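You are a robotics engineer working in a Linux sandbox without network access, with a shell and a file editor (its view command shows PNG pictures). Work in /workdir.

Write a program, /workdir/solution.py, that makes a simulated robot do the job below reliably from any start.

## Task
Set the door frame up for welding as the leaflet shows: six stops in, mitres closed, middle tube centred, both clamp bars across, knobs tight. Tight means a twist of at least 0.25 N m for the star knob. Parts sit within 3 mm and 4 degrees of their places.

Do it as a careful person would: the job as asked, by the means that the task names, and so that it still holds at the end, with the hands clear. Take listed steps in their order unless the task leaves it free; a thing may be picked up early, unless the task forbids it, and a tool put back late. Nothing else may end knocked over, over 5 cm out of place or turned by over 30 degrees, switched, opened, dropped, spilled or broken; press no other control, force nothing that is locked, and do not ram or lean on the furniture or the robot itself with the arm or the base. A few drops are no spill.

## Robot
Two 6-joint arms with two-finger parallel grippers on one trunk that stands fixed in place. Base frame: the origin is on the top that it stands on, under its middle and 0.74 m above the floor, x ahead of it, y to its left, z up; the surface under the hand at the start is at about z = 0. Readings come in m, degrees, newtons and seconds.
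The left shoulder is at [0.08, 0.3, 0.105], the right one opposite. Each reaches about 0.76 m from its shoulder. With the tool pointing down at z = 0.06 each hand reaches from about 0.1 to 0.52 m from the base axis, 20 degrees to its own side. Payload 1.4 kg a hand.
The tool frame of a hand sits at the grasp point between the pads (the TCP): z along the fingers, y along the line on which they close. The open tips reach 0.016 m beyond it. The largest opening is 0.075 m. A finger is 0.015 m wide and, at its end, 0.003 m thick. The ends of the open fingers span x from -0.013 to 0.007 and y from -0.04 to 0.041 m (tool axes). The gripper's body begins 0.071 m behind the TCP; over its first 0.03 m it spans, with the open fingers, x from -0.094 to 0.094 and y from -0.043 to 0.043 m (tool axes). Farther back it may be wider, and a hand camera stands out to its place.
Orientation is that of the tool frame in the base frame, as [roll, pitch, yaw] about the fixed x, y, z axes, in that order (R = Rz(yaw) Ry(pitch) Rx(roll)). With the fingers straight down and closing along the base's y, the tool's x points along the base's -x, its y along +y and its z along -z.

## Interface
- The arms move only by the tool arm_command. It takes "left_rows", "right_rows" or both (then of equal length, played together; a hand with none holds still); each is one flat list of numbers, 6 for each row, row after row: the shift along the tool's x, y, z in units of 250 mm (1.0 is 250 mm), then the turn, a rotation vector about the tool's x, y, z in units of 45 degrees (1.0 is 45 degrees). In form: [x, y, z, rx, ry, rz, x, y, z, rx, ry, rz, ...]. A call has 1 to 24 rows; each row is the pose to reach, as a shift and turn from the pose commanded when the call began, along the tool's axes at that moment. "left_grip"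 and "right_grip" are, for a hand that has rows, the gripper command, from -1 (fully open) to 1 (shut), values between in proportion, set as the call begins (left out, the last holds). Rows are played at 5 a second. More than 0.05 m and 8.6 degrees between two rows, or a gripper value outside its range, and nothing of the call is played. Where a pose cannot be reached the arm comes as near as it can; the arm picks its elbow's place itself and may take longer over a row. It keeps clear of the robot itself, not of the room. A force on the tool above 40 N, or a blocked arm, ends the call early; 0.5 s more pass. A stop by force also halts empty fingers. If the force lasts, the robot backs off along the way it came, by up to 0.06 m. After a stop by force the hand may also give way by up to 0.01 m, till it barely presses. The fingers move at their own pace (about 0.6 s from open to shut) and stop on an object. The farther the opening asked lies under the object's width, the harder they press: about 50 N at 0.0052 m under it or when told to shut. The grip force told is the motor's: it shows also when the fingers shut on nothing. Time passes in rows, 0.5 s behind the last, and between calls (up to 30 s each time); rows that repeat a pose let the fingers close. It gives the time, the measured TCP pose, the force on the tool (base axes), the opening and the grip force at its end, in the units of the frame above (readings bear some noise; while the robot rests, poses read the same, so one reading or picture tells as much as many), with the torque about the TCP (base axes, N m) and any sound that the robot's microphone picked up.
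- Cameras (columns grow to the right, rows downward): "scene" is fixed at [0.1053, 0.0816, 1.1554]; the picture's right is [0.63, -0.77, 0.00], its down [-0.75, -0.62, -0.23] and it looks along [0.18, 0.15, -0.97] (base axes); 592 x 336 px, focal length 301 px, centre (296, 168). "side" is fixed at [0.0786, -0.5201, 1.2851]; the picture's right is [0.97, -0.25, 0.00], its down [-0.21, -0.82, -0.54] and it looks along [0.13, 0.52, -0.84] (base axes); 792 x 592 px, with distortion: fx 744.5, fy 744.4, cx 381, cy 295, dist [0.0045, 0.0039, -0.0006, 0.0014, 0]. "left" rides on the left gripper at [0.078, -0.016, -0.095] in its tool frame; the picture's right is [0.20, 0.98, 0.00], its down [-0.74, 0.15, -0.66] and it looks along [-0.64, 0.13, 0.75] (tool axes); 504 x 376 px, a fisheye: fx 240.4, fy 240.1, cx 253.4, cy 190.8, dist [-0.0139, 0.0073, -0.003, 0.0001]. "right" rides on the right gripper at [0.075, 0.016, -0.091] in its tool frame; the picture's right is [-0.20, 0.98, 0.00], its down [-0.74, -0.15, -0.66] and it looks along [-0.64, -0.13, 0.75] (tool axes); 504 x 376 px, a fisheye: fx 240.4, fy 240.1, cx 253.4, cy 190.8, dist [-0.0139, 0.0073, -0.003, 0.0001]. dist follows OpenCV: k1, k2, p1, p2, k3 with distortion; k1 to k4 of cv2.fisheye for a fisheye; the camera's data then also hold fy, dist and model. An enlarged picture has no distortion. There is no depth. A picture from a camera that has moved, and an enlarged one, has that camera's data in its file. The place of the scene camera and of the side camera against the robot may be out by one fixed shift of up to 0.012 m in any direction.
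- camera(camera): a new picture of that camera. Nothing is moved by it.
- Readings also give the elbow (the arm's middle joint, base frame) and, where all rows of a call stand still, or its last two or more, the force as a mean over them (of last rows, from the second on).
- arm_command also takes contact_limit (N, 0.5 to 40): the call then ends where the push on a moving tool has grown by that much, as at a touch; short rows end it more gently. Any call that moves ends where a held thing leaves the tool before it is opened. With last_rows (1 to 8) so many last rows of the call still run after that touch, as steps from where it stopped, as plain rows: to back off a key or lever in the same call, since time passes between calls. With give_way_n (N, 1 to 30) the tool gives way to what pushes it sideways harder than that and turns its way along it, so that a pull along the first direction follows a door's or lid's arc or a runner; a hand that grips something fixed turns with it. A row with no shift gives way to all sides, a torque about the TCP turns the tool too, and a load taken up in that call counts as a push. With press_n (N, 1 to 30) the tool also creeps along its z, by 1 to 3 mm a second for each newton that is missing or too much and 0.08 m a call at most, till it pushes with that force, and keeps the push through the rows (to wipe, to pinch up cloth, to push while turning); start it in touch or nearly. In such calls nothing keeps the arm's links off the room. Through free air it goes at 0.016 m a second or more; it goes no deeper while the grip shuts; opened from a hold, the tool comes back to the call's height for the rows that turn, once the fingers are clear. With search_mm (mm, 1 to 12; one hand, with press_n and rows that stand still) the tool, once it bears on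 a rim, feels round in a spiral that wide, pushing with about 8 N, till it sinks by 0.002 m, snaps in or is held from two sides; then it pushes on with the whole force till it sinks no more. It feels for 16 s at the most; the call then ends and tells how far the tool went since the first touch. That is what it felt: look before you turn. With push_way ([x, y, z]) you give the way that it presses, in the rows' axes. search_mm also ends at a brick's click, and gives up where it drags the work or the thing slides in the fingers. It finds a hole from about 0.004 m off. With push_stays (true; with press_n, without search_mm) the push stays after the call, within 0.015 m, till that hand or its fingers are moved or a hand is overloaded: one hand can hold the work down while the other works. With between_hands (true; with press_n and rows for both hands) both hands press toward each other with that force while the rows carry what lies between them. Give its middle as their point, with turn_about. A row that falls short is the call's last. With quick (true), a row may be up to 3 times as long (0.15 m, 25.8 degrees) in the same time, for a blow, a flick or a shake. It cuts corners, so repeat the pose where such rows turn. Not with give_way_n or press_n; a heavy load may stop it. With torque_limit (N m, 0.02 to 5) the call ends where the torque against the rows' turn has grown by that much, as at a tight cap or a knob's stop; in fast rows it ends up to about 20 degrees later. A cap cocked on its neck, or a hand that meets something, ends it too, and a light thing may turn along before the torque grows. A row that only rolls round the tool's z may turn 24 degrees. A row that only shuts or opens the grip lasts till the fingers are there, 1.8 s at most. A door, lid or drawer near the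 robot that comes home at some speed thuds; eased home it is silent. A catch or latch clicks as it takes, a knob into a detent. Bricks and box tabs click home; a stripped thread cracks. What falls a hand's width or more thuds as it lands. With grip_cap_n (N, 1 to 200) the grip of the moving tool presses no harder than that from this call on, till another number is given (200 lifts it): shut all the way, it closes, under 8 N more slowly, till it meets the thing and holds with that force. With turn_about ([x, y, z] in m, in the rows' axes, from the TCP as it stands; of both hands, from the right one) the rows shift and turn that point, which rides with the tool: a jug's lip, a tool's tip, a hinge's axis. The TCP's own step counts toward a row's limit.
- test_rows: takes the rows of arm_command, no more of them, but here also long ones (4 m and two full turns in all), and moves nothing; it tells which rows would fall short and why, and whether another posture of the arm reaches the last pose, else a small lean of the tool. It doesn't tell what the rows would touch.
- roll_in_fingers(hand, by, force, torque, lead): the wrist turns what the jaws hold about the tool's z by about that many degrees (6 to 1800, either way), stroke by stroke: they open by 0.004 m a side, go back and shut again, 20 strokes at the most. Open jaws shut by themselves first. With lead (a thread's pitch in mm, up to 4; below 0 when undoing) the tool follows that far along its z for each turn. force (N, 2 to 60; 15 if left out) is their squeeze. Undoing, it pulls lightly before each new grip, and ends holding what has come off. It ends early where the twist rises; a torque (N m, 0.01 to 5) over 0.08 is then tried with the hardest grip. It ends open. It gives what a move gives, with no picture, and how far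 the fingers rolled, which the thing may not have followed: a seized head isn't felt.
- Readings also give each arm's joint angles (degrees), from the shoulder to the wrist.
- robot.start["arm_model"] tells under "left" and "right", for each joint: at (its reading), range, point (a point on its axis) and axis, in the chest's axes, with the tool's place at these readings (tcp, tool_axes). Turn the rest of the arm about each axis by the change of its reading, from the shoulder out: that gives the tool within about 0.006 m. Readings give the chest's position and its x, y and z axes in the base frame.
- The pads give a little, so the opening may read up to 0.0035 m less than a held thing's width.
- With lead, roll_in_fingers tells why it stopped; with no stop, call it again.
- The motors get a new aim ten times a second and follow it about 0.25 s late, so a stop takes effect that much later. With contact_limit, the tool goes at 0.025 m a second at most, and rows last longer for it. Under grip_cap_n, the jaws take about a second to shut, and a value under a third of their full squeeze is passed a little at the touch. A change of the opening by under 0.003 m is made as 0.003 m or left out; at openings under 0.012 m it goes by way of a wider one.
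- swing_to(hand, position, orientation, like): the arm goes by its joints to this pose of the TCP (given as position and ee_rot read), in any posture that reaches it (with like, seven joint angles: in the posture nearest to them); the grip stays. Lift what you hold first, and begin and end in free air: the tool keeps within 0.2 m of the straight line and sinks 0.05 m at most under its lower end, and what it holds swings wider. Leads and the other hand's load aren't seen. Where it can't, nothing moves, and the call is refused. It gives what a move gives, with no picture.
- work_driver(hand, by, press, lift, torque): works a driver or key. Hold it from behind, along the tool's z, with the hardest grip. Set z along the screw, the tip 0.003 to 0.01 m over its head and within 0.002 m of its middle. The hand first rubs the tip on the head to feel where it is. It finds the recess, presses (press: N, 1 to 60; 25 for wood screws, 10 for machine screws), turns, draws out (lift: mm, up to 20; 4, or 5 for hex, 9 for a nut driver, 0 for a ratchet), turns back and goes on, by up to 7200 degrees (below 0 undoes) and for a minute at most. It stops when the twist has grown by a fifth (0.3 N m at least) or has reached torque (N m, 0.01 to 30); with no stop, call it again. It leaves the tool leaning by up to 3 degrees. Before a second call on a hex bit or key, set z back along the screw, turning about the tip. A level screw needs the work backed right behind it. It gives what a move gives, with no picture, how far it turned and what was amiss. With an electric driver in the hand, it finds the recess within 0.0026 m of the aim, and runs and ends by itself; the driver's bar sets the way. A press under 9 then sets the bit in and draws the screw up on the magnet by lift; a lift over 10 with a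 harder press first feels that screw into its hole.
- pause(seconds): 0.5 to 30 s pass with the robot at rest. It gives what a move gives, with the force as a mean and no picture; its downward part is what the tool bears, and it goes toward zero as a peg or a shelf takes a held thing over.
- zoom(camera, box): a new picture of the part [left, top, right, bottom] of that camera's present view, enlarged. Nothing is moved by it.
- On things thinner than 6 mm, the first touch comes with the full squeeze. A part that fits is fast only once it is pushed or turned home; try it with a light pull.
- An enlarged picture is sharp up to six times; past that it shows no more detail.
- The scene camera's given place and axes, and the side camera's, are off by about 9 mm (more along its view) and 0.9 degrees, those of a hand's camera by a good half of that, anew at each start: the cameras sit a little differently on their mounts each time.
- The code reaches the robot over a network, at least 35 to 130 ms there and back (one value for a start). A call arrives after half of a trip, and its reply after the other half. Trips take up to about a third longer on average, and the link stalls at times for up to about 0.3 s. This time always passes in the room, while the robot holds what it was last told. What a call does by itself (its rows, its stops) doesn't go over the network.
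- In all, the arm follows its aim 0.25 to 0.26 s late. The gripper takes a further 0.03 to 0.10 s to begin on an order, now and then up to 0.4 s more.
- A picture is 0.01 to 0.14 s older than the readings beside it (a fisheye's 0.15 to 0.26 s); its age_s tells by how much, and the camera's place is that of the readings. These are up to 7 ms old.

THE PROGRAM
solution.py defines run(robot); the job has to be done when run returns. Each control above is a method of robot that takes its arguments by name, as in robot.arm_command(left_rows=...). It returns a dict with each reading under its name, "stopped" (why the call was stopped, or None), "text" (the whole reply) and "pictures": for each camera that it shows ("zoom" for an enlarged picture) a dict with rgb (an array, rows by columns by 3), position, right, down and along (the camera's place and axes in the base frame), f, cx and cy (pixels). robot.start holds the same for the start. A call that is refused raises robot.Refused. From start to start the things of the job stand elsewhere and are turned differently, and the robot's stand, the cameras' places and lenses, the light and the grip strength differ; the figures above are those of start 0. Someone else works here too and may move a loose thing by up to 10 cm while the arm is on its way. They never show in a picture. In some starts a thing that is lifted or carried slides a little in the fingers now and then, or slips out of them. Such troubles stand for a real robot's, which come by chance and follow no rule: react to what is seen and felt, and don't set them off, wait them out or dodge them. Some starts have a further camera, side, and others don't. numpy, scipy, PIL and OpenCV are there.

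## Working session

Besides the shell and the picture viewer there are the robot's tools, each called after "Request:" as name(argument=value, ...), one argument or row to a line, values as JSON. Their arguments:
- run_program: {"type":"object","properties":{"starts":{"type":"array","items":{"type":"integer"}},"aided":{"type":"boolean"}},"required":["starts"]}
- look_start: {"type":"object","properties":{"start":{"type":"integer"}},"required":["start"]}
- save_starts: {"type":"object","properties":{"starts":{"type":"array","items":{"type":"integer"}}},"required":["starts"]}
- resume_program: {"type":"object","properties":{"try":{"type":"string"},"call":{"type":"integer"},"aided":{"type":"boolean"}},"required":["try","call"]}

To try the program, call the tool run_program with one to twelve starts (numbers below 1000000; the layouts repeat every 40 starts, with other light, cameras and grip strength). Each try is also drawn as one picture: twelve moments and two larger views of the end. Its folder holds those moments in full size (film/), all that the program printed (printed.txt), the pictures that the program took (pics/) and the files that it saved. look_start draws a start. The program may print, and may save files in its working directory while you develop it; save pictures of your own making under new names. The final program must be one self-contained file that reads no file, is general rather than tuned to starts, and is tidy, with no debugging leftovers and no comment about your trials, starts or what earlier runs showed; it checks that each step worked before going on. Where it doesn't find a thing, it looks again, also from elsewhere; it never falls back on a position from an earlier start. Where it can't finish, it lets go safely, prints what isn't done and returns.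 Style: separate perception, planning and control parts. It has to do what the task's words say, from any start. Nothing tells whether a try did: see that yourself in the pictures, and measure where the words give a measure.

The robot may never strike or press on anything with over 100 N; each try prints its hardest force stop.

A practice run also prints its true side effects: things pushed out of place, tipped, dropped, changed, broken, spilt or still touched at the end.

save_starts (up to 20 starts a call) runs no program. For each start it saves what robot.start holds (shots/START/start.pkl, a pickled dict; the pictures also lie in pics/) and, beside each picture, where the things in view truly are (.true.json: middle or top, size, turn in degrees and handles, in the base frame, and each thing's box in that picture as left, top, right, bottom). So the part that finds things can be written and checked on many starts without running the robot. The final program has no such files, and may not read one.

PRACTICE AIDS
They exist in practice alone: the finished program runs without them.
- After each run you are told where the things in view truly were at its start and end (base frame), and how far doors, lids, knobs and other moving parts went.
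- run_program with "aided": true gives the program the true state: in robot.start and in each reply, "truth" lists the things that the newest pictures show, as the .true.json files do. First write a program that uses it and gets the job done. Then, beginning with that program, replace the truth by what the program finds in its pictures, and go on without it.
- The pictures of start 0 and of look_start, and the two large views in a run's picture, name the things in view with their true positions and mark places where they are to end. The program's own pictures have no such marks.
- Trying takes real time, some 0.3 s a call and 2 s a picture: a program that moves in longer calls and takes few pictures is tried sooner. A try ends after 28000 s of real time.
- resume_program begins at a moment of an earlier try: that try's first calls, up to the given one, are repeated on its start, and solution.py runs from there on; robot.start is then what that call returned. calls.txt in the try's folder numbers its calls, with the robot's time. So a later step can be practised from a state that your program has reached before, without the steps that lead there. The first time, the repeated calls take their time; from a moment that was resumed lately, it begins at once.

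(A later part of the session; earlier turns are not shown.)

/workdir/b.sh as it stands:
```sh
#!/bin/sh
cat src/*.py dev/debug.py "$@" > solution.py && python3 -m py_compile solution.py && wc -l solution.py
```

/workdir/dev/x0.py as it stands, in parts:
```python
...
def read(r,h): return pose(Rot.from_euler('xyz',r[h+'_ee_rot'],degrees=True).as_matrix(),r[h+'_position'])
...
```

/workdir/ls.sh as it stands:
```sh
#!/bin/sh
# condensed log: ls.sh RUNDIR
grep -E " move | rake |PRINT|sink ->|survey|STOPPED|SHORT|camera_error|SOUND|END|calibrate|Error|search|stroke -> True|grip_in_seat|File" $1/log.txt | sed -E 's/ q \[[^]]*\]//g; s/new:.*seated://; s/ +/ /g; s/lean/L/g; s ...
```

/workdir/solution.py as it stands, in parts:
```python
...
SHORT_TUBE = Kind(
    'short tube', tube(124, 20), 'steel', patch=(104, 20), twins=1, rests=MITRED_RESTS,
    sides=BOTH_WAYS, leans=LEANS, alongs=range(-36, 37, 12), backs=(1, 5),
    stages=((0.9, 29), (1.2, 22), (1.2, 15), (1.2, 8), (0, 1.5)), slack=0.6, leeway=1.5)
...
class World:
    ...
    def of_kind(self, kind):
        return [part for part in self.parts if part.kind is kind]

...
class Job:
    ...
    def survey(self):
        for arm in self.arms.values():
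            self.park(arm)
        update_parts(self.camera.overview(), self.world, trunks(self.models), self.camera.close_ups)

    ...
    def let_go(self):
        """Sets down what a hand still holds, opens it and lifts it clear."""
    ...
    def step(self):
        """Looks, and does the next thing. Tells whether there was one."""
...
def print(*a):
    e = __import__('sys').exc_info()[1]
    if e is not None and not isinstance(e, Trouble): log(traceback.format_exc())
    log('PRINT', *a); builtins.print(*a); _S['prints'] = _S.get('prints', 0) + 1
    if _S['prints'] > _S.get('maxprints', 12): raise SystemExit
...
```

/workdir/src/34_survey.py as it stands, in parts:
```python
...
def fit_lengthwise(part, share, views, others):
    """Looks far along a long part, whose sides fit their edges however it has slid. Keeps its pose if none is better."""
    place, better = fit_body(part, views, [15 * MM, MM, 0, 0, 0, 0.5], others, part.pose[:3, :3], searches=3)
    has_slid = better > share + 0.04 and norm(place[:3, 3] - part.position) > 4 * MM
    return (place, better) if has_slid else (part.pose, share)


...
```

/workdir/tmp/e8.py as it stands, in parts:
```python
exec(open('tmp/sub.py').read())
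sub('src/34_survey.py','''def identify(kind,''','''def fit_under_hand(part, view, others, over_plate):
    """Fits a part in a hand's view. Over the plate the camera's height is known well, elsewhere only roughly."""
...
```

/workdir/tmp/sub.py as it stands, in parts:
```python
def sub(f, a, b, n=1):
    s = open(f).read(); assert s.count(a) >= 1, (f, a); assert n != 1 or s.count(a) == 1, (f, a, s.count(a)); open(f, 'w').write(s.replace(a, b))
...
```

```bash
cd /workdir && python3 - <<'EOF'
exec(open('tmp/sub.py').read())
sub('src/34_survey.py','"""Looks far along a long part, whose sides fit their edges however it has slid. Keeps its pose if none is better."""','"""Looks far along a long part, since its sides fit their edges however far it has slid."""')
EOF
awk 'length>120' src/*.py; cat r.sh; cat tmp/resume.py | head -30; ls runs/051_start122/ck_*; ./ls.sh runs/051_start122 170 | sed -n 14,50p
```

```text
#!/bin/sh
# r.sh RUNDIR CALL [script with def _body(job, extra)]
python3 - "$@" > tmp/resume.py <<'PY'
import sys,base64
print('_BLOB = %r' % base64.b64encode(open('%s/ck_%s.pkl' % (sys.argv[1], sys.argv[2]), 'rb').read()))
print(open(sys.argv[3]).read() if len(sys.argv) > 3 else 'def _body(job, extra): job.work()')
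print('def _resume(robot): _body(*_restore(robot, _BLOB, %s))' % sys.argv[2])
PY
./b.sh tmp/resume.py
_BLOB = b'gASVLCEAAAAAAAB9lCiMBWV4dHJhlE6MBXNjZW5llIwWbnVtcHkuX2NvcmUubXVsdGlhcnJheZSMDF9yZWNvbnN0cnVjdJSTlIwFbnVtcHmUjAduZGFycmF5lJOUSwCFlEMBYpSHlFKUKEsBSwRLBIaUaAaMBWR0eXBllJOUjAJmOJSJiIeUUpQoSwOMATyUTk5OSv////9K/////0sAdJRiiUOAk1wOIaLA3j8vZlfiPXHrP43MHvanfce/2Mhay+6G3j/RhSox7A/sP3hUVRZoNd6/IQWybRQmtz/lLuo0nmHGPwXxdSWsl4K/JjJre2Ypyr9hOiONuFLvv8+wXs0xQPI/AAAAAAAAAAAAAAAAAAAAAAAAAAAAAAAAAAAAAAAA8D+UdJRijAhzZXR0aW5nc5R9lIwEc3RvcJSMAkIxlIaUSwFzjARtb3JllH2UKIwFdGlnaHSUj5SMCGZhaWx1cmVzlF2UjAxlbXB0eV9wbGFjZXOUXZR1jAV0YWJsZZRoBWgISwCFlGgKh5RSlChLAUsQSwKGlGgSiUIAAQAAAAAAIIDZ6T8AAADgfHbcPwAAAADTyOk/AAAAgEnp6z8AAADAJbjpPwAAAOBff+w/AAAAAPrhxj8AAADgX3/sPwAAAIBw6KG/AAAAwLJu7D8AAACAFf6jvwAAAGBYTew/AAAAAOgIpb8AAACA45DNPwAAAADoCKW/AAAAwKFv1b8AAABgvXu6PwAAAMD6/tm/AAAAwM1+wz8AAAAAVSDavwAAAOCN2t4/AAAAAFUg2r8AAADgnD7fPwAAAICRedm/AAAAIKj34T8AAADASODQvwAAAODjh+M/AAAAwIVJxr8AAADA8uvjPwAAAMDCa8O/AAAAIIDZ6T8AAABgEhjIP5R0lGKMBGZ1cm6UfZQojAVwbGF0ZZRoBWgISwCFlGgKh5RSlChLAUsESwSGlGgSiUOAGeAYdf//7z+5lJvCR5JHvwAAAAAAAAAAhtBRdevm1j+4lJvCR5JHPxngGHX//+8/AAAAAAAAAAC/aFZDDDnPPwAAAAAAAAAAAAAAAAAAAAAAAAAAAADwPwB/arx0k5g/AAAAAAAAAAAAAAAAAAAAAAAAAAAAAAAAAAAAAAAA8D+UdJRijARyYWNrlGgFaAhLAIWUaAqHlFKUKEsBSwRLBIaUaBKJQ4BRPpeq/f/vPy+EipIjcVg/AAAAAAAAAACyoQU2/GHTPzCEipIjcVi/Uj6Xqv3/7z8AAAAAAAAAAHkNn+99kae/AAAAAAAAAAAAAAAAAAAAAAAAAAAAAPA/QGQ730+Nlz8AAAAAAAAAAAAAAAAAAAAAAAAAAAAAAAAAAAAAAADwP5R0lGKMB2xlYWZsZXSUaAVoCEsAhZRoCoeUUpQoSwFLBEsEhpRoEolDgP3u4HYXFO8/xt+dHCV/zr8AAAAAAAAAAJYr65yvPOE/xd+dHCV/zj/97uB2FxTvPwAAAAAAAAAAPMMVDGy0wz8AAAAAAAAAAAAAAAAAAAAAAAAAAAAA8D8AAAAAAAAAAAAAAAAAAAAAAAAAAAAAAAAAAAAAAAAAAAAAAAAAAPA/lHSUYowEd2FsbJRoBWgISwCFlGgKh5RSlChLAUsESwSGlGgSiUOAAAAAAAAA8D8AAAAAAAAAAAAAAAAAAAAAAAAAIIDZ6T8AAAAAAAAAAAAAAAAAAPA/AAAAAAAAAAAAAAAAAAAAAAAAAAAAAAAAAAAAAAAAAAAAAAAAAADwPwAAAAAAAAAAAAAAAAAAAAAAAAAAAAAAAAAAAAAAAAAAAAAAAAAA8D+UdJRidYwFcGFydHOUXZQoaBl9lCiMBHBvc2WUaAVoCEsAhZRoCoeUUpQoSwFLBEsEhpRoEolDgNeH7a///+8/i+rHEYjlQb8AAAAAAAAAAAJ0S+gzZdo/i+rHEYjlQT/Xh+2v///vPwAAAAAAAAAA4b3Rm3V8nT8AAAAAAAAAAAAAAAAAAAAAAAAAAAAA8D8/YUSHDf+UPwAAAAAAAAAAAAAAAAAAAAAAAAAAAAAAAAAAAAAAAPA/lHSUYowEc2VhdJROjAVhc2tld5SJdYaUaBl9lChoTGgFaAhLAIWUaAqHlFKUKEsBSwRLBIaUaBKJQ4DzFTJKhqHmP6qRg3m2n+a/AAAAAAAAAABM0Dmr3x7DP6qRg3m2n+Y/8hUySoah5j8AAAAAAAAAAISPcfvobrw/AAAAAAAAAAAAAAAAAAAAAAAAAAAAAPA/UMukxKD7lD8AAAAAAAAAAAAAAAAAAAAAAAAAAAAA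AAAAAAAAAADwP5R0lGJoU05oVIl1hpRoGX2UKGhMaAVoCEsAhZRoCoeUUpQoSwFLBEsEhpRoEolDgLXIDuL//+8/YkbHJ0fjNT8AAAAAAAAAAJ1Lmxfjwc4/YkbHJ0fjNb+1yA7i///vPwAAAAAAAAAAm6Ec65pb0T8AAAAAAAAAAAAAAAAAAAAAAAAAAAAA8D/YHFcSTf6UPwAAAAAAAAAAAAAAAAAAAAAAAAAAAAAAAAAAAAAAAPA/lHSUYmhTTmhUiXWGlGgZfZQoaExoBWgISwCFlGgKh5RSlChLAUsESwSGlGgSiUOA/y0oIque5j/i0tF/kaLmvwAAAAAAAAAASZ0PiM65yj/i0tF/kaLmP/8tKCKrnuY/AAAAAAAAAADhZlklev6hPwAAAAAAAAAAAAAAAAAAAAAAAAAAAADwP3zkmFPX+5Q/AAAAAAAAAAAAAAAAAAAAAAAAAAAAAAAAAAAAAAAA8D+UdJRiaFNOaFSJdYaUaBl9lChoTGgFaAhLAIWUaAqHlFKUKEsBSwRLBIaUaBKJQ4AZ4Bh1///vP7mUm8JHkke/AAAAAAAAAADglUN0PBnSP7iUm8JHkkc/GeAYdf//7z8AAAAAAAAAAI7WipBwaNQ/AAAAAAAAAAAAAAAAAAAAAAAAAAAAAPA/bpHtfD81nj8AAAAAAAAAAAAAAAAAAAAAAAAAAAAAAAAAAAAAAADwP5R0lGJoU2gaaFSJdYaUaBl9lChoTGgFaAhLAIWUaAqHlFKUKEsBSwRLBIaUaBKJQ4AeBSwYE6TmP129ny0pnea/AAAAAAAAAAC4QU5W/j7aP129ny0pneY/HgUsGBOk5j8AAAAAAAAAAPJhxdvUatC/AAAAAAAAAAAAAAAAAAAAAAAAAAAAAPA//FFmkAv8lD8AAAAAAAAAAAAAAAAAAAAAAAAAAAAAAAAAAAAAAADwP5R0lGJoU05oVIl1hpSMCWxvbmcgdHViZZR9lChoTGgFaAhLAIWUaAqHlFKUKEsBSwRLBIaUaBKJQ4AZsdaAD/nFP8GevDplhu+/AAAAAAAAAAAnl4xkuJjaP8GevDplhu8/GbHWgA/5xT8AAAAAAAAAAFysjaeCFuI/AAAAAAAAAAAAAAAAAAAAAAAAAAAAAPA/cCquksr/gz8AAAAAAAAAAAAAAAAAAAAAAAAAAAAAAAAAAAAAAADwP5R0lGJoU05oVIl1hpRofn2UKGhMaAVoCEsAhZRoCoeUUpQoSwFLBEsEhpRoEolDgGURZ5RXUOq/4F3+0Zo14r8AAAAAAAAAALjKuiPvXeI/4V3+0Zo14j9lEWeUV1DqvwAAAAAAAAAAf+QNFXCN4T8AAAAAAAAAAAAAAAAAAAAAAAAAAAAA8D8H1AyN0X6EPwAAAAAAAAAAAAAAAAAAAAAAAAAAAAAAAAAAAAAAAPA/lHSUYmhTTmhUiXWGlIwKc2hvcnQgdHViZZR9lChoTGgFaAhLAIWUaAqHlFKUKEsBSwRLBIaUaBKJQ4DAypBJzNLjv9R4oc3OHuk/AAAAAAAAAABFJKQlEp3EP9R4oc3OHum/wcqQSczS478AAAAAAAAAABn4/54tlNs/AAAAAAAAAAAAAAAAAAAAAAAAAAAAAPA/isgGQJSJhD8AAAAAAAAAAAAAAAAAAAAAAAAAAAAAAAAAAAAAAADwP5R0lGJoU05oVIl1hpRoj32UKGhMaAVoCEsAhZRoCoeUUpQoSwFLBEsEhpRoEolDgNEokAcv4e6/s+rbHmnJ0L8AAAAAAAAAALP3QYaKOss/tOrbHmnJ0D/QKJAHL+HuvwAAAAAAAAAAXyWG0gJy4j8AAAAAAAAAAAAAAAAAAAAAAAAAAAAA8D9LaKmkRWuEPwAAAAAAAAAAAAAAAAAAAAAAAAAAAAAAAAAAAAAAAPA/lHSUYmhTTmhUiXWGlIwLbWlkZGxlIHR1YmWUfZQoaExoBWgISwCFlGgKh5RSlChLAUsESwSGlGgSiUOAYXUUDI9m5j+9R3U/GtrmvwAAAAAAAAAAd+wj1CUgzD+9R3U/GtrmP2F1FAyPZuY/AAAAAAAAAAB8qwFFrJvmPwAAAAAAAAAAAAAAAAAAAAAAAAAAAADwP7Je4D2beIQ/AAAAAAAAAAAAAAAAAAAAAAAAAAAAAAAAAAAAAAAA8D+UdJRiaFNOaFSJdYaUjAljbGFtcCBiYXKUfZQoaExoBWgISwCFlGgKh5RSlChLAUsESwSGlGgSiUOAEwDpMhwl7z+Kmhg0O2TNvwAAAAAAAAAAEfQWod4U3D+Kmhg0O2TNPxMA6TIcJe8/AAAAAAAAAAAzhWFE0XnCvwAAAAAAAAAAAAAAAAAAAAAAAAAAAADwP8KOCgyIO3g/AAAAAAAAAAAAAAAAAAAAAAAA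AAAAAAAAAAAAAAAA8D+UdJRiaFNOaFSJdYaUaKl9lChoTGgFaAhLAIWUaAqHlFKUKEsBSwRLBIaUaBKJQ4DtDWN+ZzLRPwIyBx+60u6/AAAAAAAAAACBMyD7CEDEPwIyBx+60u4/7A1jfmcy0T8AAAAAAAAAAMEvuTjcE7C/AAAAAAAAAAAAAAAAAAAAAAAAAAAAAPA/aUfFU3RbeD8AAAAAAAAAAAAAAAAAAAAAAAAAAAAAAAAAAAAAAADwP5R0lGJoU05oVIl1hpSMCXN0YXIga25vYpR9lChoTGgFaAhLAIWUaAqHlFKUKEsBSwRLBIaUaBKJQ4D41Ex7LdChv6QaTGAK+++/AAAAAAAAAABC24kLeBPbP6QaTGAK++8/99RMey3Qob8AAAAAAAAAAL1m5qQ7cqG/AAAAAAAAAAAAAAAAAAAAAAAAAAAAAPA/S3tL50qvjT8AAAAAAAAAAAAAAAAAAAAAAAAAAAAAAAAAAAAAAADwP5R0lGJoU05oVIl1hpRoun2UKGhMaAVoCEsAhZRoCoeUUpQoSwFLBEsEhpRoEolDgAQQtI39nM6/bThD7UES778AAAAAAAAAAPpn4DNw184/bThD7UES7z8FELSN/ZzOvwAAAAAAAAAAryS+l4ZDxr8AAAAAAAAAAAAAAAAAAAAAAAAAAAAA8D+YFE2cKZuNPwAAAAAAAAAAAAAAAAAAAAAAAAAAAAAAAAAAAAAAAPA/lHSUYmhTTmhUiXWGlGWMBHBpY3OUfZQoaAJ9lCiMCHBvc2l0aW9ulGgFaAhLAIWUaAqHlFKUKEsBSwOFlGgSiUMYke18PzVe3j/tnjws1JrGP55eKcsQx/I/lHSUYowFcmlnaHSUaAVoCEsAhZRoCoeUUpQoSwFLA4WUaBKJQxixUGuad5zeP0Mc6+I2Guw/AAAAAAAAAACUdJRijARkb3dulGgFaAhLAIWUaAqHlFKUKEsBSwOFlGgSiUMYU5YhjnVx6z8X2c73U+Pdvy/dJAaBlcu/lHSUYowFYWxvbmeUaAVoCEsAhZRoCoeUUpQoSwFLA4WUaBKJQxiX/5B++zrIv6K0N/jCZLo/c2iR7Xw/77+UdJRijAFmlEdAdaGZmZmZmowCY3iUR0BygAAAAAAAjAJjeZRHQGUAAAAAAACMBWFnZV9zlEc/tcKPXCj1w4wDcmdilE1QAU1QAksDh5R1jARsZWZ0lH2UKIwIcG9zaXRpb26UaAVoCEsAhZRoCoeUUpQoSwFLA4WUaBKJQxhqTfOOU3TUP5huEoPAytE/nDOitDf4yj+UdJRijAVyaWdodJRoBWgISwCFlGgKh5RSlChLAUsDhZRoEolDGGwJ+aBns8q/7uvAOSNK7z/LoUW28/2Uv5R0lGKMBGRvd26UaAVoCEsAhZRoCoeUUpQoSwFLA4WUaBKJQxhvEoPAyqHnP588LNSa5sU/HcnlP6Tf5D+UdJRijAVhbG9uZ5RoBWgISwCFlGgKh5RSlChLAUsDhZRoEolDGPaX3ZOHheQ/Tx4Wak3zvj/kFB3J5T/ov5R0lGJo6kdAbgzMzMzMzYwCY3iUR0BvrMzMzMzNjAJjeZRHQGfZmZmZmZqMAmZ5lEdAbgMzMzMzM4wEZGlzdJRoBWgISwCFlGgKh5RSlChLAUsEhZRoEolDIPKwUGuad4y/nzws1JrmfT/6fmq8dJNovy1DHOviNho/lHSUYowFbW9kZWyUjAdmaXNoZXlllIwFYWdlX3OURz/EWhysCDEnaO5NeAFN+AFLA4eUdYwFcmlnaHSUfZQojAhwb3NpdGlvbpRoBWgISwCFlGgKh5RSlChLAUsDhZRoEolDGHnpJjEIrNQ/Dwu1pnnH0b+BlUOLbOfLP5R0lGKMBXJpZ2h0lGgFaAhLAIWUaAqHlFKUKEsBSwOFlGgSiUMYaLPqc7UVyz+h1jTvOEXvP9/gC5OpgpE/lHSUYowEZG93bpRoBWgISwCFlGgKh5RSlChLAUsDhZRoEolDGMP1KFyPwuc/arx0kxgExr/WxW00gLfkP5R0lGKMBWFsb25nlGgFaAhLAIWUaAqHlFKUKEsBSwOFlGgSiUMYvHSTGARW5D+KjuTyH9K/v/yp8dJNYui/lHSUYmjqR0BuDMzMzMzNjAJjeJRHQG+szMzMzM2MAmN5lEdAZ9mZmZmZmowCZnmUR0BuAzMzMzMzjARkaXN0lGgFaAhLAIWUaAqHlFKUKEsBSwSFlGgSiUMg8rBQa5p3jL+fPCzUmuZ9P/p+arx0k2i/LUMc6+I2Gj+UdJRijAVtb2RlbJSMB2Zpc2hleWWUjAVhZ2Vfc5RHP83ztkWhysFo7k14AU34AUsDh5R1dYwEYXJtc5R9lCho8H2UKIwEaGFuZJRo8IwEcmVhZJRo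BWgISwCFlGgKh5RSlChLAUsGhZRoEolDMLS4ktxp82HAjWnGI9MrP0AbmqEokIZJQP6m6FNYK1VAbAIW7GaDVkAteLDkAcTJv5R0lGKMBHBsYXmUaAVoCEsAhZRoCoeUUpQoSwFLBoWUaBKJQzCutYCruT3BP+xRuB6F67G/exSuR+F6pD/kEloOQBOUv3B2T7h32IQ/pHA9CtejsL+UdJRijAlyZWFkX3Bvc2WUaAVoCEsAhZRoCoeUUpQoSwFLBEsEhpRoEolDgONfpWyHBek/GmbBRaoR479fVcLwimzHvyGwcmiR7dC/JFEBaSqV4r+3DGlVmrLpv7w3AxowHsE/rrZif9k94T9BuoT46ALNv8A+/DDu2Vs/leplicwq779g5dAi2/nGPwAAAAAAAAAAAAAAAAAAAAAAAAAAAAAAAAAAAAAAAPA/lHSUYowFd2lkdGiURz+keuFHrhR7jAV0d2lzdJRHP4R64UeuFHuMA2xhZ5RoBWgISwCFlGgKh5RSlChLAUsCSwaGlGgSiUNgl2FyMndqxr9I4y3Epu70vwAQ3RxJivm/PF30NVBr779nY1SgCnLxv+w7IIiHAeS/xhW0pMCn2T/RNbjC8gT0P0iJeQ48TOY/R0rNZVtb8z+xXbrit2LyP1xvAUPmd+g/lHSUYowJYnJlYWthd2F5lGgFaAhLAIWUaAqHlFKUKEsBSwJLBoaUaBKJQ2AAAAAAAADQP8wiXeF2GOM/MzMzMzMz0z9Eh6cI4Y/GP5yJnOg1XNA/BMSj6qKN2T8NXWTPrDTWP5mZmZmZmck/MzMzMzMz0z9dsVYjMBzBP3ZHfbvTCtA/nrpi4C5N1j+UdJRijAN3YXmUaAVoCEsAhZRoCoeUUpQoSwFLBoWUaBKJQzAAAAAAAADwvwAAAAAAAPA/AAAAAAAA8L8AAAAAAADwPwAAAAAAAPC/AAAAAAAA8D+UdJRijAdjb21tYW5klGgFaAhLAIWUaAqHlFKUKEsBSwaFlGgSiUMwnza4am3zYcD3VaTGxyc/QHJ39ZtCjElANXy73fMvVUCv89tMnnZWQPs7MDuN1Mm/lHSUYowNZmlyc3RfcG9zdHVyZZRoBWgISwCFlGgKh5RSlChLAUsGhZRoEolDMKAwtnRZCOU/ttNrzYq2OEDiP8VbbyhTQG7Z1JgLr1NA9wx2khozVkDjLJCGqaPuP5R0lGKMBGxvYWSUTowEaGVsZJRoBWgISwCFlGgKh5RSlChLAUsESwSGlGgSiUOAH1Af9ur/778ZQ5k1muQcvyqoEMBuV3K/ANBSWuioOr/zafhiP08gv8R/WGv1/+8/kVdpwZoAaj8AiLHHCKImv9WQZcYKV3I/ydNuzbQBaj8Ostto4P/vvzib9qzgTY8/AAAAAAAAAAAAAAAAAAAAAAAAAAAAAAAAAAAAAAAA8D+UdJRidX2UKGpLAQAAaPCMBHplcm+UaAVoCEsAhZRoCoeUUpQoSwFLBoWUaBKJQzBPRnQQkI7wv13EIuUoib+/B3QsHkmU0b+hq8Zs1s/zv7WU14zOPwrApLv/mUkNwT+UdJRijARmb290lGgFaAhLAIWUaAqHlFKUKEsBSwRLBIaUaBKJQ4AAAAAAAADwPwAAAAAAAAAAAAAAAAAAAABymh7iPREtPwAAAAAAAAAAAAAAAAAA8D8AAAAAAAAAAPl3F99O0Gq/AAAAAAAAAAAAAAAAAAAAAAAAAAAAAPA/IAOyTXOfTr8AAAAAAAAAAAAAAAAAAAAAAAAAAAAAAAAAAAAAAADwP5R0lGKMBW1vdW50lGgFaAhLAIWUaAqHlFKUKEsBSwRLBIaUaBKJQ4CL8bltHE3KP9T4+dogmue/vf8PBYyV5L9Qr+f5jGm1PwEuW2wZUe8/BHPd30Jowz9yGPUpGcPBPwhq8Ne3sIi/vDt4rGG9c7/DMcGknw7lv3Hc6l5YGOg/hA4j8MCquL8AAAAAAAAAAAAAAAAAAAAAAAAAAAAAAAAAAAAAAADwP5R0lGKMA2ZpeJRoBWgISwCFlGgKh5RSlChLAUsESwSGlGgSiUOAAAAAAAAA8D8AAAAAAAAAAAAAAAAAAAAAAAAAAAAAAAAAAAAAAAAAAAAAAAAAAPA/AAAAAAAAAAAAAAAAAAAAAAAAAAAAAAAAAAAAAAAAAAAAAAAAAADwPwAAAAAAAAAAAAAAAAAAAAAAAAAAAAAAAAAAAAAAAAAAAAAAAAAA8D+UdJRidU6HlGocAQAAfZQoaksBAABqHAEAAGpMAQAAaAVoCEsAhZRoCoeUUpQoSwFLBoWUaBKJQzCwod4U8e5hwB5R1/Q2cT9Au7kaczXTSEDUOKD4sjNVQHseXkaig1ZAgVELQC7vzD+UdJRialMBAABoBWgISwCFlGgK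h5RSlChLAUsGhZRoEolDMEjhehSuR8E/n1HHa1BJsD+FbXSL6GCiv9BjIvOQ5Ik/MMMdydtClb8aHfTwnK+WP5R0lGJqWgEAAGgFaAhLAIWUaAqHlFKUKEsBSwRLBIaUaBKJQ4CJ5vsrQQPpP/fLN5/F8eI/0xsYp4shyb91kxgEVg7Rv/NklXmoX+I//7jlGyrK6b85kxu16HXCvxB6Nqs+V+G/b8I31sYuz78AAAAAAACgPOGDXgkxCe+/wTkjSnuDxz8AAAAAAAAAAAAAAAAAAAAAAAAAAAAAAAAAAAAAAADwP5R0lGJqYQEAAEc/sznA6+36RGpiAQAARz+UeuFHrhR7amMBAABoBWgISwCFlGgKh5RSlChLAUsCSwaGlGgSiUNgwAJU77B1yL8H1bj484r2v7a6m60D9PS/fPSoJu/s9r8S+Xf4d7Lwv/RKJ5pJn+m/AIahqblqvT8F6HlsumfzP55+71xzL+4/LDPBngoc9T9Q36hXRGHuP9vTq6fApOk/lHSUYmpqAQAAaAVoCEsAhZRoCoeUUpQoSwFLAksGhpRoEolDYAAAAAAAANA/ZmZmZmZm1j8zMzMzMzPTP2ZmZmZmZtY/MzMzMzMz0z8AAAAAAADQPwAAAAAAANA/ZmZmZmZm1j8zMzMzMzPTP2ZmZmZmZtY/MzMzMzMz0z8AAAAAAADQP5R0lGJqcQEAAGgFaAhLAIWUaAqHlFKUKEsBSwaFlGgSiUMwAAAAAAAA8L8AAAAAAADwvwAAAAAAAPC/AAAAAAAA8D8AAAAAAADwPwAAAAAAAPC/lHSUYmp4AQAAaAVoCEsAhZRoCoeUUpQoSwFLBoWUaBKJQzB/Vuniwu1hwPlB/IThbj9AaC0Gq1TFSEDoeRFKQTtVQGXgmSlzj1ZAPgYL9oIZxT+UdJRian8BAABoBWgISwCFlGgKh5RSlChLAUsGhZRoEolDMKjE5IVGQOA/xrlu7cCPOUCSyK4V+XlSQJhD8GLYQFRAundgTAw5VkBSZabjwCDwP5R0lGJqhgEAAE5qhwEAAE51fZQoaksBAABqHAEAAGqPAQAAaAVoCEsAhZRoCoeUUpQoSwFLBoWUaBKJQzC6PWAhDRB6v6L6JfV0muw/21oTSVPHw7/ZXeuL8z/kv3v4dGdSSuY/+79ZymHF+r+UdJRiapYBAABoBWgISwCFlGgKh5RSlChLAUsESwSGlGgSiUOAAAAAAAAA8D8AAAAAAAAAAAAAAAAAAAAApVnTZ37zWT8AAAAAAAAAAAAAAAAAAPA/AAAAAAAAAADcVQIHGS11vwAAAAAAAAAAAAAAAAAAAAAAAAAAAADwP5Enq3+D71K/AAAAAAAAAAAAAAAAAAAAAAAAAAAAAAAAAAAAAAAA8D+UdJRiap0BAABoBWgISwCFlGgKh5RSlChLAUsESwSGlGgSiUOAdT3Yvcfwyb+OvaTfs4nnvzGBmRmdr+S/N9FIhveEsj/pIG7bAVbvP4GW29hrccO/g3N/xhMswb8sjPHYPcWLP7MH2Rqh+D8/FHHNrXMg5b//CDU22AjoP6IW6XifD7a/AAAAAAAAAAAAAAAAAAAAAAAAAAAAAAAAAAAAAAAA8D+UdJRiaqQBAABoBWgISwCFlGgKh5RSlChLAUsESwSGlGgSiUOAAAAAAAAA8D8AAAAAAAAAAAAAAAAAAAAAAAAAAAAAAAAAAAAAAAAAAAAAAAAAAPA/AAAAAAAAAAAAAAAAAAAAAAAAAAAAAAAAAAAAAAAAAAAAAAAAAADwPwAAAAAAAAAAAAAAAAAAAAAAAAAAAAAAAAAAAAAAAAAAAAAAAAAA8D+UdJRidU6HlHV1Lg=='
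def _body(job, extra):
    w = job.world
    job.survey()
    spot = np.array([.4, .03, 0])
    for tilts in ((80, 70), (170, 160)):
        part = min(w.loose(STOP), key=lambda p: norm(p.position - spot))
        log('PART', part.position, part.pose[:3, 2])
        m = next(filter(None, (plan_clearing(w, job.models, part, rests=[resting(STOP.shape, turn(Y, t))]) for t in tilts)))
        job.move(*m); job.arms[m[0].hand].rise(); spot = m[1].at[:3, 3]
        if part in w.parts: w.parts.remove(part)
        job.survey()
    log('FLIPPED', [(p.position.round(3), p.pose[2, 2].round(2)) for p in w.loose(STOP)])
    others = sorted(w.loose(STOP), key=lambda p: norm(p.position - spot))[1:]
    real = w.loose
    w.loose = lambda kind=None: [p for p in real(kind) if p not in others]
    n = sum(bool(p.seat) for p in w.parts)
    for i in range(8):
        try: job.step()
        except Trouble as e:
            print('trouble', e); job.let_go()
        if sum(bool(p.seat) for p in w.parts) > n: break
    job.survey()

def _resume(robot): _body(*_restore(robot, _BLOB, 167))
runs/051_start122/ck_109.pkl
runs/051_start122/ck_1318.pkl
runs/051_start122/ck_1364.pkl
runs/051_start122/ck_1414.pkl
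runs/051_start122/ck_163.pkl
runs/051_start122/ck_1686.pkl
runs/051_start122/ck_1925.pkl
runs/051_start122/ck_1989.pkl
runs/051_start122/ck_221.pkl
runs/051_start122/ck_2417.pkl
runs/051_start122/ck_2445.pkl
runs/051_start122/ck_264.pkl
runs/051_start122/ck_2663.pkl
runs/051_start122/ck_2886.pkl
runs/051_start122/ck_320.pkl
runs/051_start122/ck_3224.pkl
runs/051_start122/ck_3281.pkl
runs/051_start122/ck_376.pkl
runs/051_start122/ck_429.pkl
runs/051_start122/ck_487.pkl
runs/051_start122/ck_512.pkl
runs/051_start122/ck_537.pkl
runs/051_start122/ck_625.pkl
runs/051_start122/ck_656.pkl
runs/051_start122/ck_698.pkl
runs/051_start122/ck_762.pkl
runs/051_start122/ck_830.pkl
runs/051_start122/ck_882.pkl
runs/051_start122/ck_919.pkl
 343 264 survey -> n=15 
 343 267 planned, search refused/ok [0, 3] cpu 0
 343 267 move right stop  [ 210. -280. 20.] L 0 ==> right stop F2 at [ 329. -117. 30.] L 0
 393 300 sink -> True
 407 320 survey -> n=15 
 407 320 move right stop  [ 223. -346. 20.] L 0 ==> right stop E4 at [429. -67. 30.] L 0
 463 356 sink -> True
 477 376 survey -> n=15 
 477 376 move right stop  [ 298. -414. 20.] L 15 ==> right stop B4 at [429. 83. 30.] L 15
 528 409 sink -> True
 543 429 survey -> n=15 
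 543 429 move left long tube  [453. 341. 10.] L 0 ==> left long tube row 1 at [301. 8. 34.] L 0
 596 465 sink -> True
 614 487 survey -> n=15 lon(-53.1 7.9 0.1|7.9)
 614 487 move left long tube  [301. 16. 34.] L 0 ==> left long tube row 1 at [301. 8. 34.] L 0
 628 493 PRINT Looking again: a long tube lies otherwise than it seemed.
 642 512 survey -> n=15 
 642 512 move right long tube  [302. 18. 36.] L 5 ==> right long tube row 1 at [301. 8. 34.] L 0
 656 518 PRINT Looking again: a long tube lies otherwise than it seemed.
 670 537 survey -> n=15 
 670 537 move left long tube  [383. 310. 10.] L 10 ==> left long tube row 4 at [407. 8. 34.] L 10
 759 603 sink -> True
 778 625 survey -> n=15 lon(53.2 0.3 -0.1|0.6)
 778 625 planned, search refused/ok [0, 0] cpu 6
 778 625 rake right long tube [292. 141. 45.] [292. 101. 45.]
 824 656 survey -> n=15 lon(53.2 0.3 -0.1|0.6) lon(-49.0 1.3 3.1|9.0)
 824 656 move left long tube  [305. 9. 34.] L 0 ==> left long tube row 1 at [301. 8. 34.] L 0
 824 656 grip_in_seat 
 873 698 survey -> n=15 lon(53.2 0.3 -0.1|0.5) lon(-53.2 1.5 0.1|1.5)
 873 698 move left long tube  [301. 10. 34.] L 0 ==> left long tube row 1 at [301. 8. 34.] L 0
 873 698 grip_in_seat 
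 948 762 survey -> n=15 lon(53.2 0.4 -0.1|0.6) lon(-53.2 -0.0 0.1|0.4)
 948 762 move left short tube  [262. 236. 10.] L 10 ==> left short tube column A at [354. 110. 34.] L 10
 1011 810 sink -> True
 1025 830 survey -> n=15 lon(53.2 -0.1 -0.0|0.4) sho(-0.8 100.7 0.8|1.8) lon(-53.2 -1.8 0.1|1.9)
 1025 830 move left long tube  [301. 6. 34.] L 0 ==> left long tube row 1 at [301. 8. 34.] L 0
 1025 830 grip_in_seat 
```

```bash
cd /workdir && cat > tmp/x_few.py <<'EOF'
def _body(job, extra):
    for i in range(5):
        try: job.step()
        except Trouble as e:
            print('trouble', e); job.let_go()
        if sum(bool(p.seat) for p in job.world.of_kind(SHORT_TUBE)): break
    job.survey()
EOF
./r.sh runs/051_start122 487 tmp/x_few.py; wc -l solution.py
```

```text
2569 solution.py
2569 solution.py
```

Request:
resume_program(
  try="runs/051_start122",
  call=487,
)

```text
start 122: the program ran to its end; ended at 1035 s after 356 calls; force stops 0; side effects: none; picture: runs/052_start122/film.png
truly, at the start (base frame, m): round stop middle [0.218, -0.355, 0.021], turned 75.0 degrees; round stop middle [0.206, -0.288, 0.021], turned -35.0 degrees; round stop middle [0.088, -0.116, 0.021], turned -110.0 degrees; round stop middle [0.188, 0.065, 0.021], turned -74.0 degrees; round stop middle [0.154, 0.007, 0.021], turned 120.0 degrees; round stop middle [0.293, -0.423, 0.021], turned -80.0 degrees; long frame tube middle [0.45, 0.332, 0.01], turned 102.0 degrees; long frame tube middle [0.379, 0.3, 0.01], turned -89.0 degrees; short frame tube middle [0.258, 0.228, 0.01], turned -150.0 degrees; short frame tube middle [0.211, 0.502, 0.01], turned 26.0 degrees; middle tube middle [0.178, 0.333, 0.01], turned -48.0 degrees; clamp bar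 middle [0.586, -0.292, 0.006], turned 44.0 degrees; clamp bar middle [0.456, -0.247, 0.006], turned 21.0 degrees; star knob middle [0.489, -0.456, 0.015], turned -61.0 degrees; star knob middle [0.464, -0.347, 0.015], turned 171.0 degrees; door frame leaflet middle [0.67, 0.034, 0.133], turned -87.0 degrees
truly, at the end (base frame, m): round stop middle [0.425, -0.075, 0.03], turned -45.0 degrees; round stop middle [0.325, -0.125, 0.03], turned 11.0 degrees; round stop middle [0.375, 0.125, 0.03], turned -96.0 degrees; round stop middle [0.275, 0.075, 0.03], turned -120.0 degrees; round stop middle [0.275, -0.075, 0.03], turned 58.0 degrees; round stop middle [0.425, 0.075, 0.03], turned 161.0 degrees; long frame tube middle [0.297, 0.0, 0.034], turned -90.0 degrees; long frame tube middle [0.403, -0.001, 0.034], turned 90.0 degrees; short frame tube middle [0.35, 0.101, 0.034], turned 180.0 degrees; short frame tube middle [0.211, 0.502, 0.01], turned 26.0 degrees; middle tube middle [0.178, 0.333, 0.01], turned -48.0 degrees; clamp bar middle [0.586, -0.292, 0.006], turned 44.0 degrees; clamp bar middle [0.456, -0.247, 0.006], turned 21.0 degrees; star knob middle [0.489, -0.456, 0.015], turned -61.0 degrees; star knob middle [0.464, -0.347, 0.015], turned 171.0 degrees
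```

```bash
cd /workdir && ./ls.sh runs/052_start122 150; ./r.sh runs/051_start122 656 tmp/x_few.py
```

```text
 617 501 survey -> n=15 lon(-53.1 8.2 0.1|8.2)
 617 501 move left long tube  [301. 16. 34.] L 0 ==> left long tube row 1 at [301. 8. 34.] L 0
 696 559 sink -> True
 714 581 survey -> n=15 lon(-53.2 -1.1 0.1|1.2)
 714 581 move left long tube  [383. 309. 10.] L 10 ==> left long tube row 4 at [407. 8. 34.] L 10
 785 630 sink -> True
 804 652 survey -> n=15 lon(53.2 1.0 -0.2|1.2) lon(-53.1 -1.2 0.1|1.2)
 804 652 move right long tube  [301. 7. 34.] L 0 ==> right long tube row 1 at [301. 8. 34.] L 0
 804 652 grip_in_seat 
 876 711 survey -> n=15 lon(53.3 1.2 -0.2|1.4) lon(-53.1 -0.1 0.1|0.3)
 876 711 move right long tube  [407. 10. 34.] L 10 ==> right long tube row 4 at [407. 8. 34.] L 10
 876 711 grip_in_seat 
 928 756 survey -> n=15 lon(53.2 -0.7 -0.1|0.9) lon(-53.1 -0.1 0.1|0.3)
 928 756 move left short tube  [261. 235. 10.] L 10 ==> left short tube column A at [354. 110. 34.] L 10
 1019 823 sink -> True
 1033 843 survey -> n=15 lon(53.2 -0.7 -0.2|0.9) lon(-53.1 -0.7 -0.0|0.8) sho(-0.3 100.8 0.0|0.9)
 1033 843 END real 173 cpu 32
2569 solution.py
```

Request:
resume_program(
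  try="runs/051_start122",
  call=656,
)

```text
start 122: the program ran to its end; ended at 1027 s after 178 calls; force stops 0; side effects: none; picture: runs/053_start122/film.png
truly, at the start (base frame, m): round stop middle [0.218, -0.355, 0.021], turned 75.0 degrees; round stop middle [0.206, -0.288, 0.021], turned -35.0 degrees; round stop middle [0.088, -0.116, 0.021], turned -110.0 degrees; round stop middle [0.188, 0.065, 0.021], turned -74.0 degrees; round stop middle [0.154, 0.007, 0.021], turned 120.0 degrees; round stop middle [0.293, -0.423, 0.021], turned -80.0 degrees; long frame tube middle [0.45, 0.332, 0.01], turned 102.0 degrees; long frame tube middle [0.379, 0.3, 0.01], turned -89.0 degrees; short frame tube middle [0.258, 0.228, 0.01], turned -150.0 degrees; short frame tube middle [0.211, 0.502, 0.01], turned 26.0 degrees; middle tube middle [0.178, 0.333, 0.01], turned -48.0 degrees; clamp bar middle [0.586, -0.292, 0.006], turned 44.0 degrees; clamp bar middle [0.456, -0.247, 0.006], turned 21.0 degrees; star knob middle [0.489, -0.456, 0.015], turned -61.0 degrees; star knob middle [0.464, -0.347, 0.015], turned 171.0 degrees; door frame leaflet middle [0.67, 0.034, 0.133], turned -87.0 degrees
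truly, at the end (base frame, m): round stop middle [0.425, -0.075, 0.03], turned -45.0 degrees; round stop middle [0.325, -0.125, 0.03], turned 12.0 degrees; round stop middle [0.375, 0.125, 0.03], turned -96.0 degrees; round stop middle [0.275, 0.075, 0.03], turned -124.0 degrees; round stop middle [0.275, -0.075, 0.03], turned 58.0 degrees; round stop middle [0.425, 0.075, 0.03], turned 161.0 degrees; long frame tube middle [0.297, 0.0, 0.034], turned -90.0 degrees; long frame tube middle [0.403, 0.0, 0.034], turned 90.0 degrees; short frame tube middle [0.35, 0.101, 0.034], turned -179.0 degrees; short frame tube middle [0.211, 0.502, 0.01], turned 26.0 degrees; middle tube middle [0.178, 0.333, 0.01], turned -48.0 degrees; clamp bar middle [0.586, -0.292, 0.006], turned 44.0 degrees; clamp bar middle [0.456, -0.247, 0.006], turned 21.0 degrees; star knob middle [0.489, -0.456, 0.015], turned -61.0 degrees; star knob middle [0.464, -0.347, 0.015], turned 171.0 degrees
```

```bash
cd /workdir && ./ls.sh runs/053_start122 150; rm -rf tmp/src_v11; cp -r src tmp/src_v11; ./b.sh
```

```text
 827 670 survey -> n=15 lon(53.3 0.3 -0.0|0.5) lon(-47.9 -20.4 3.1|22.6)
 827 670 move left long tube  [306. -12. 34.] L 0 ==> left long tube row 1 at [301. 8. 34.] L 0
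 899 720 sink -> True
 917 742 survey -> n=15 lon(53.3 0.2 -0.0|0.5) lon(-53.2 0.2 0.1|0.5)
 917 742 move left short tube  [261. 235. 10.] L 10 ==> left short tube column A at [354. 110. 34.] L 10
 1010 814 sink -> True
 1024 834 survey -> n=15 lon(53.3 -0.3 -0.0|0.5) sho(-0.6 100.9 0.6|1.4) lon(-53.1 0.1 0.2|0.4)
 1024 834 END real 94 cpu 20
2559 solution.py
```

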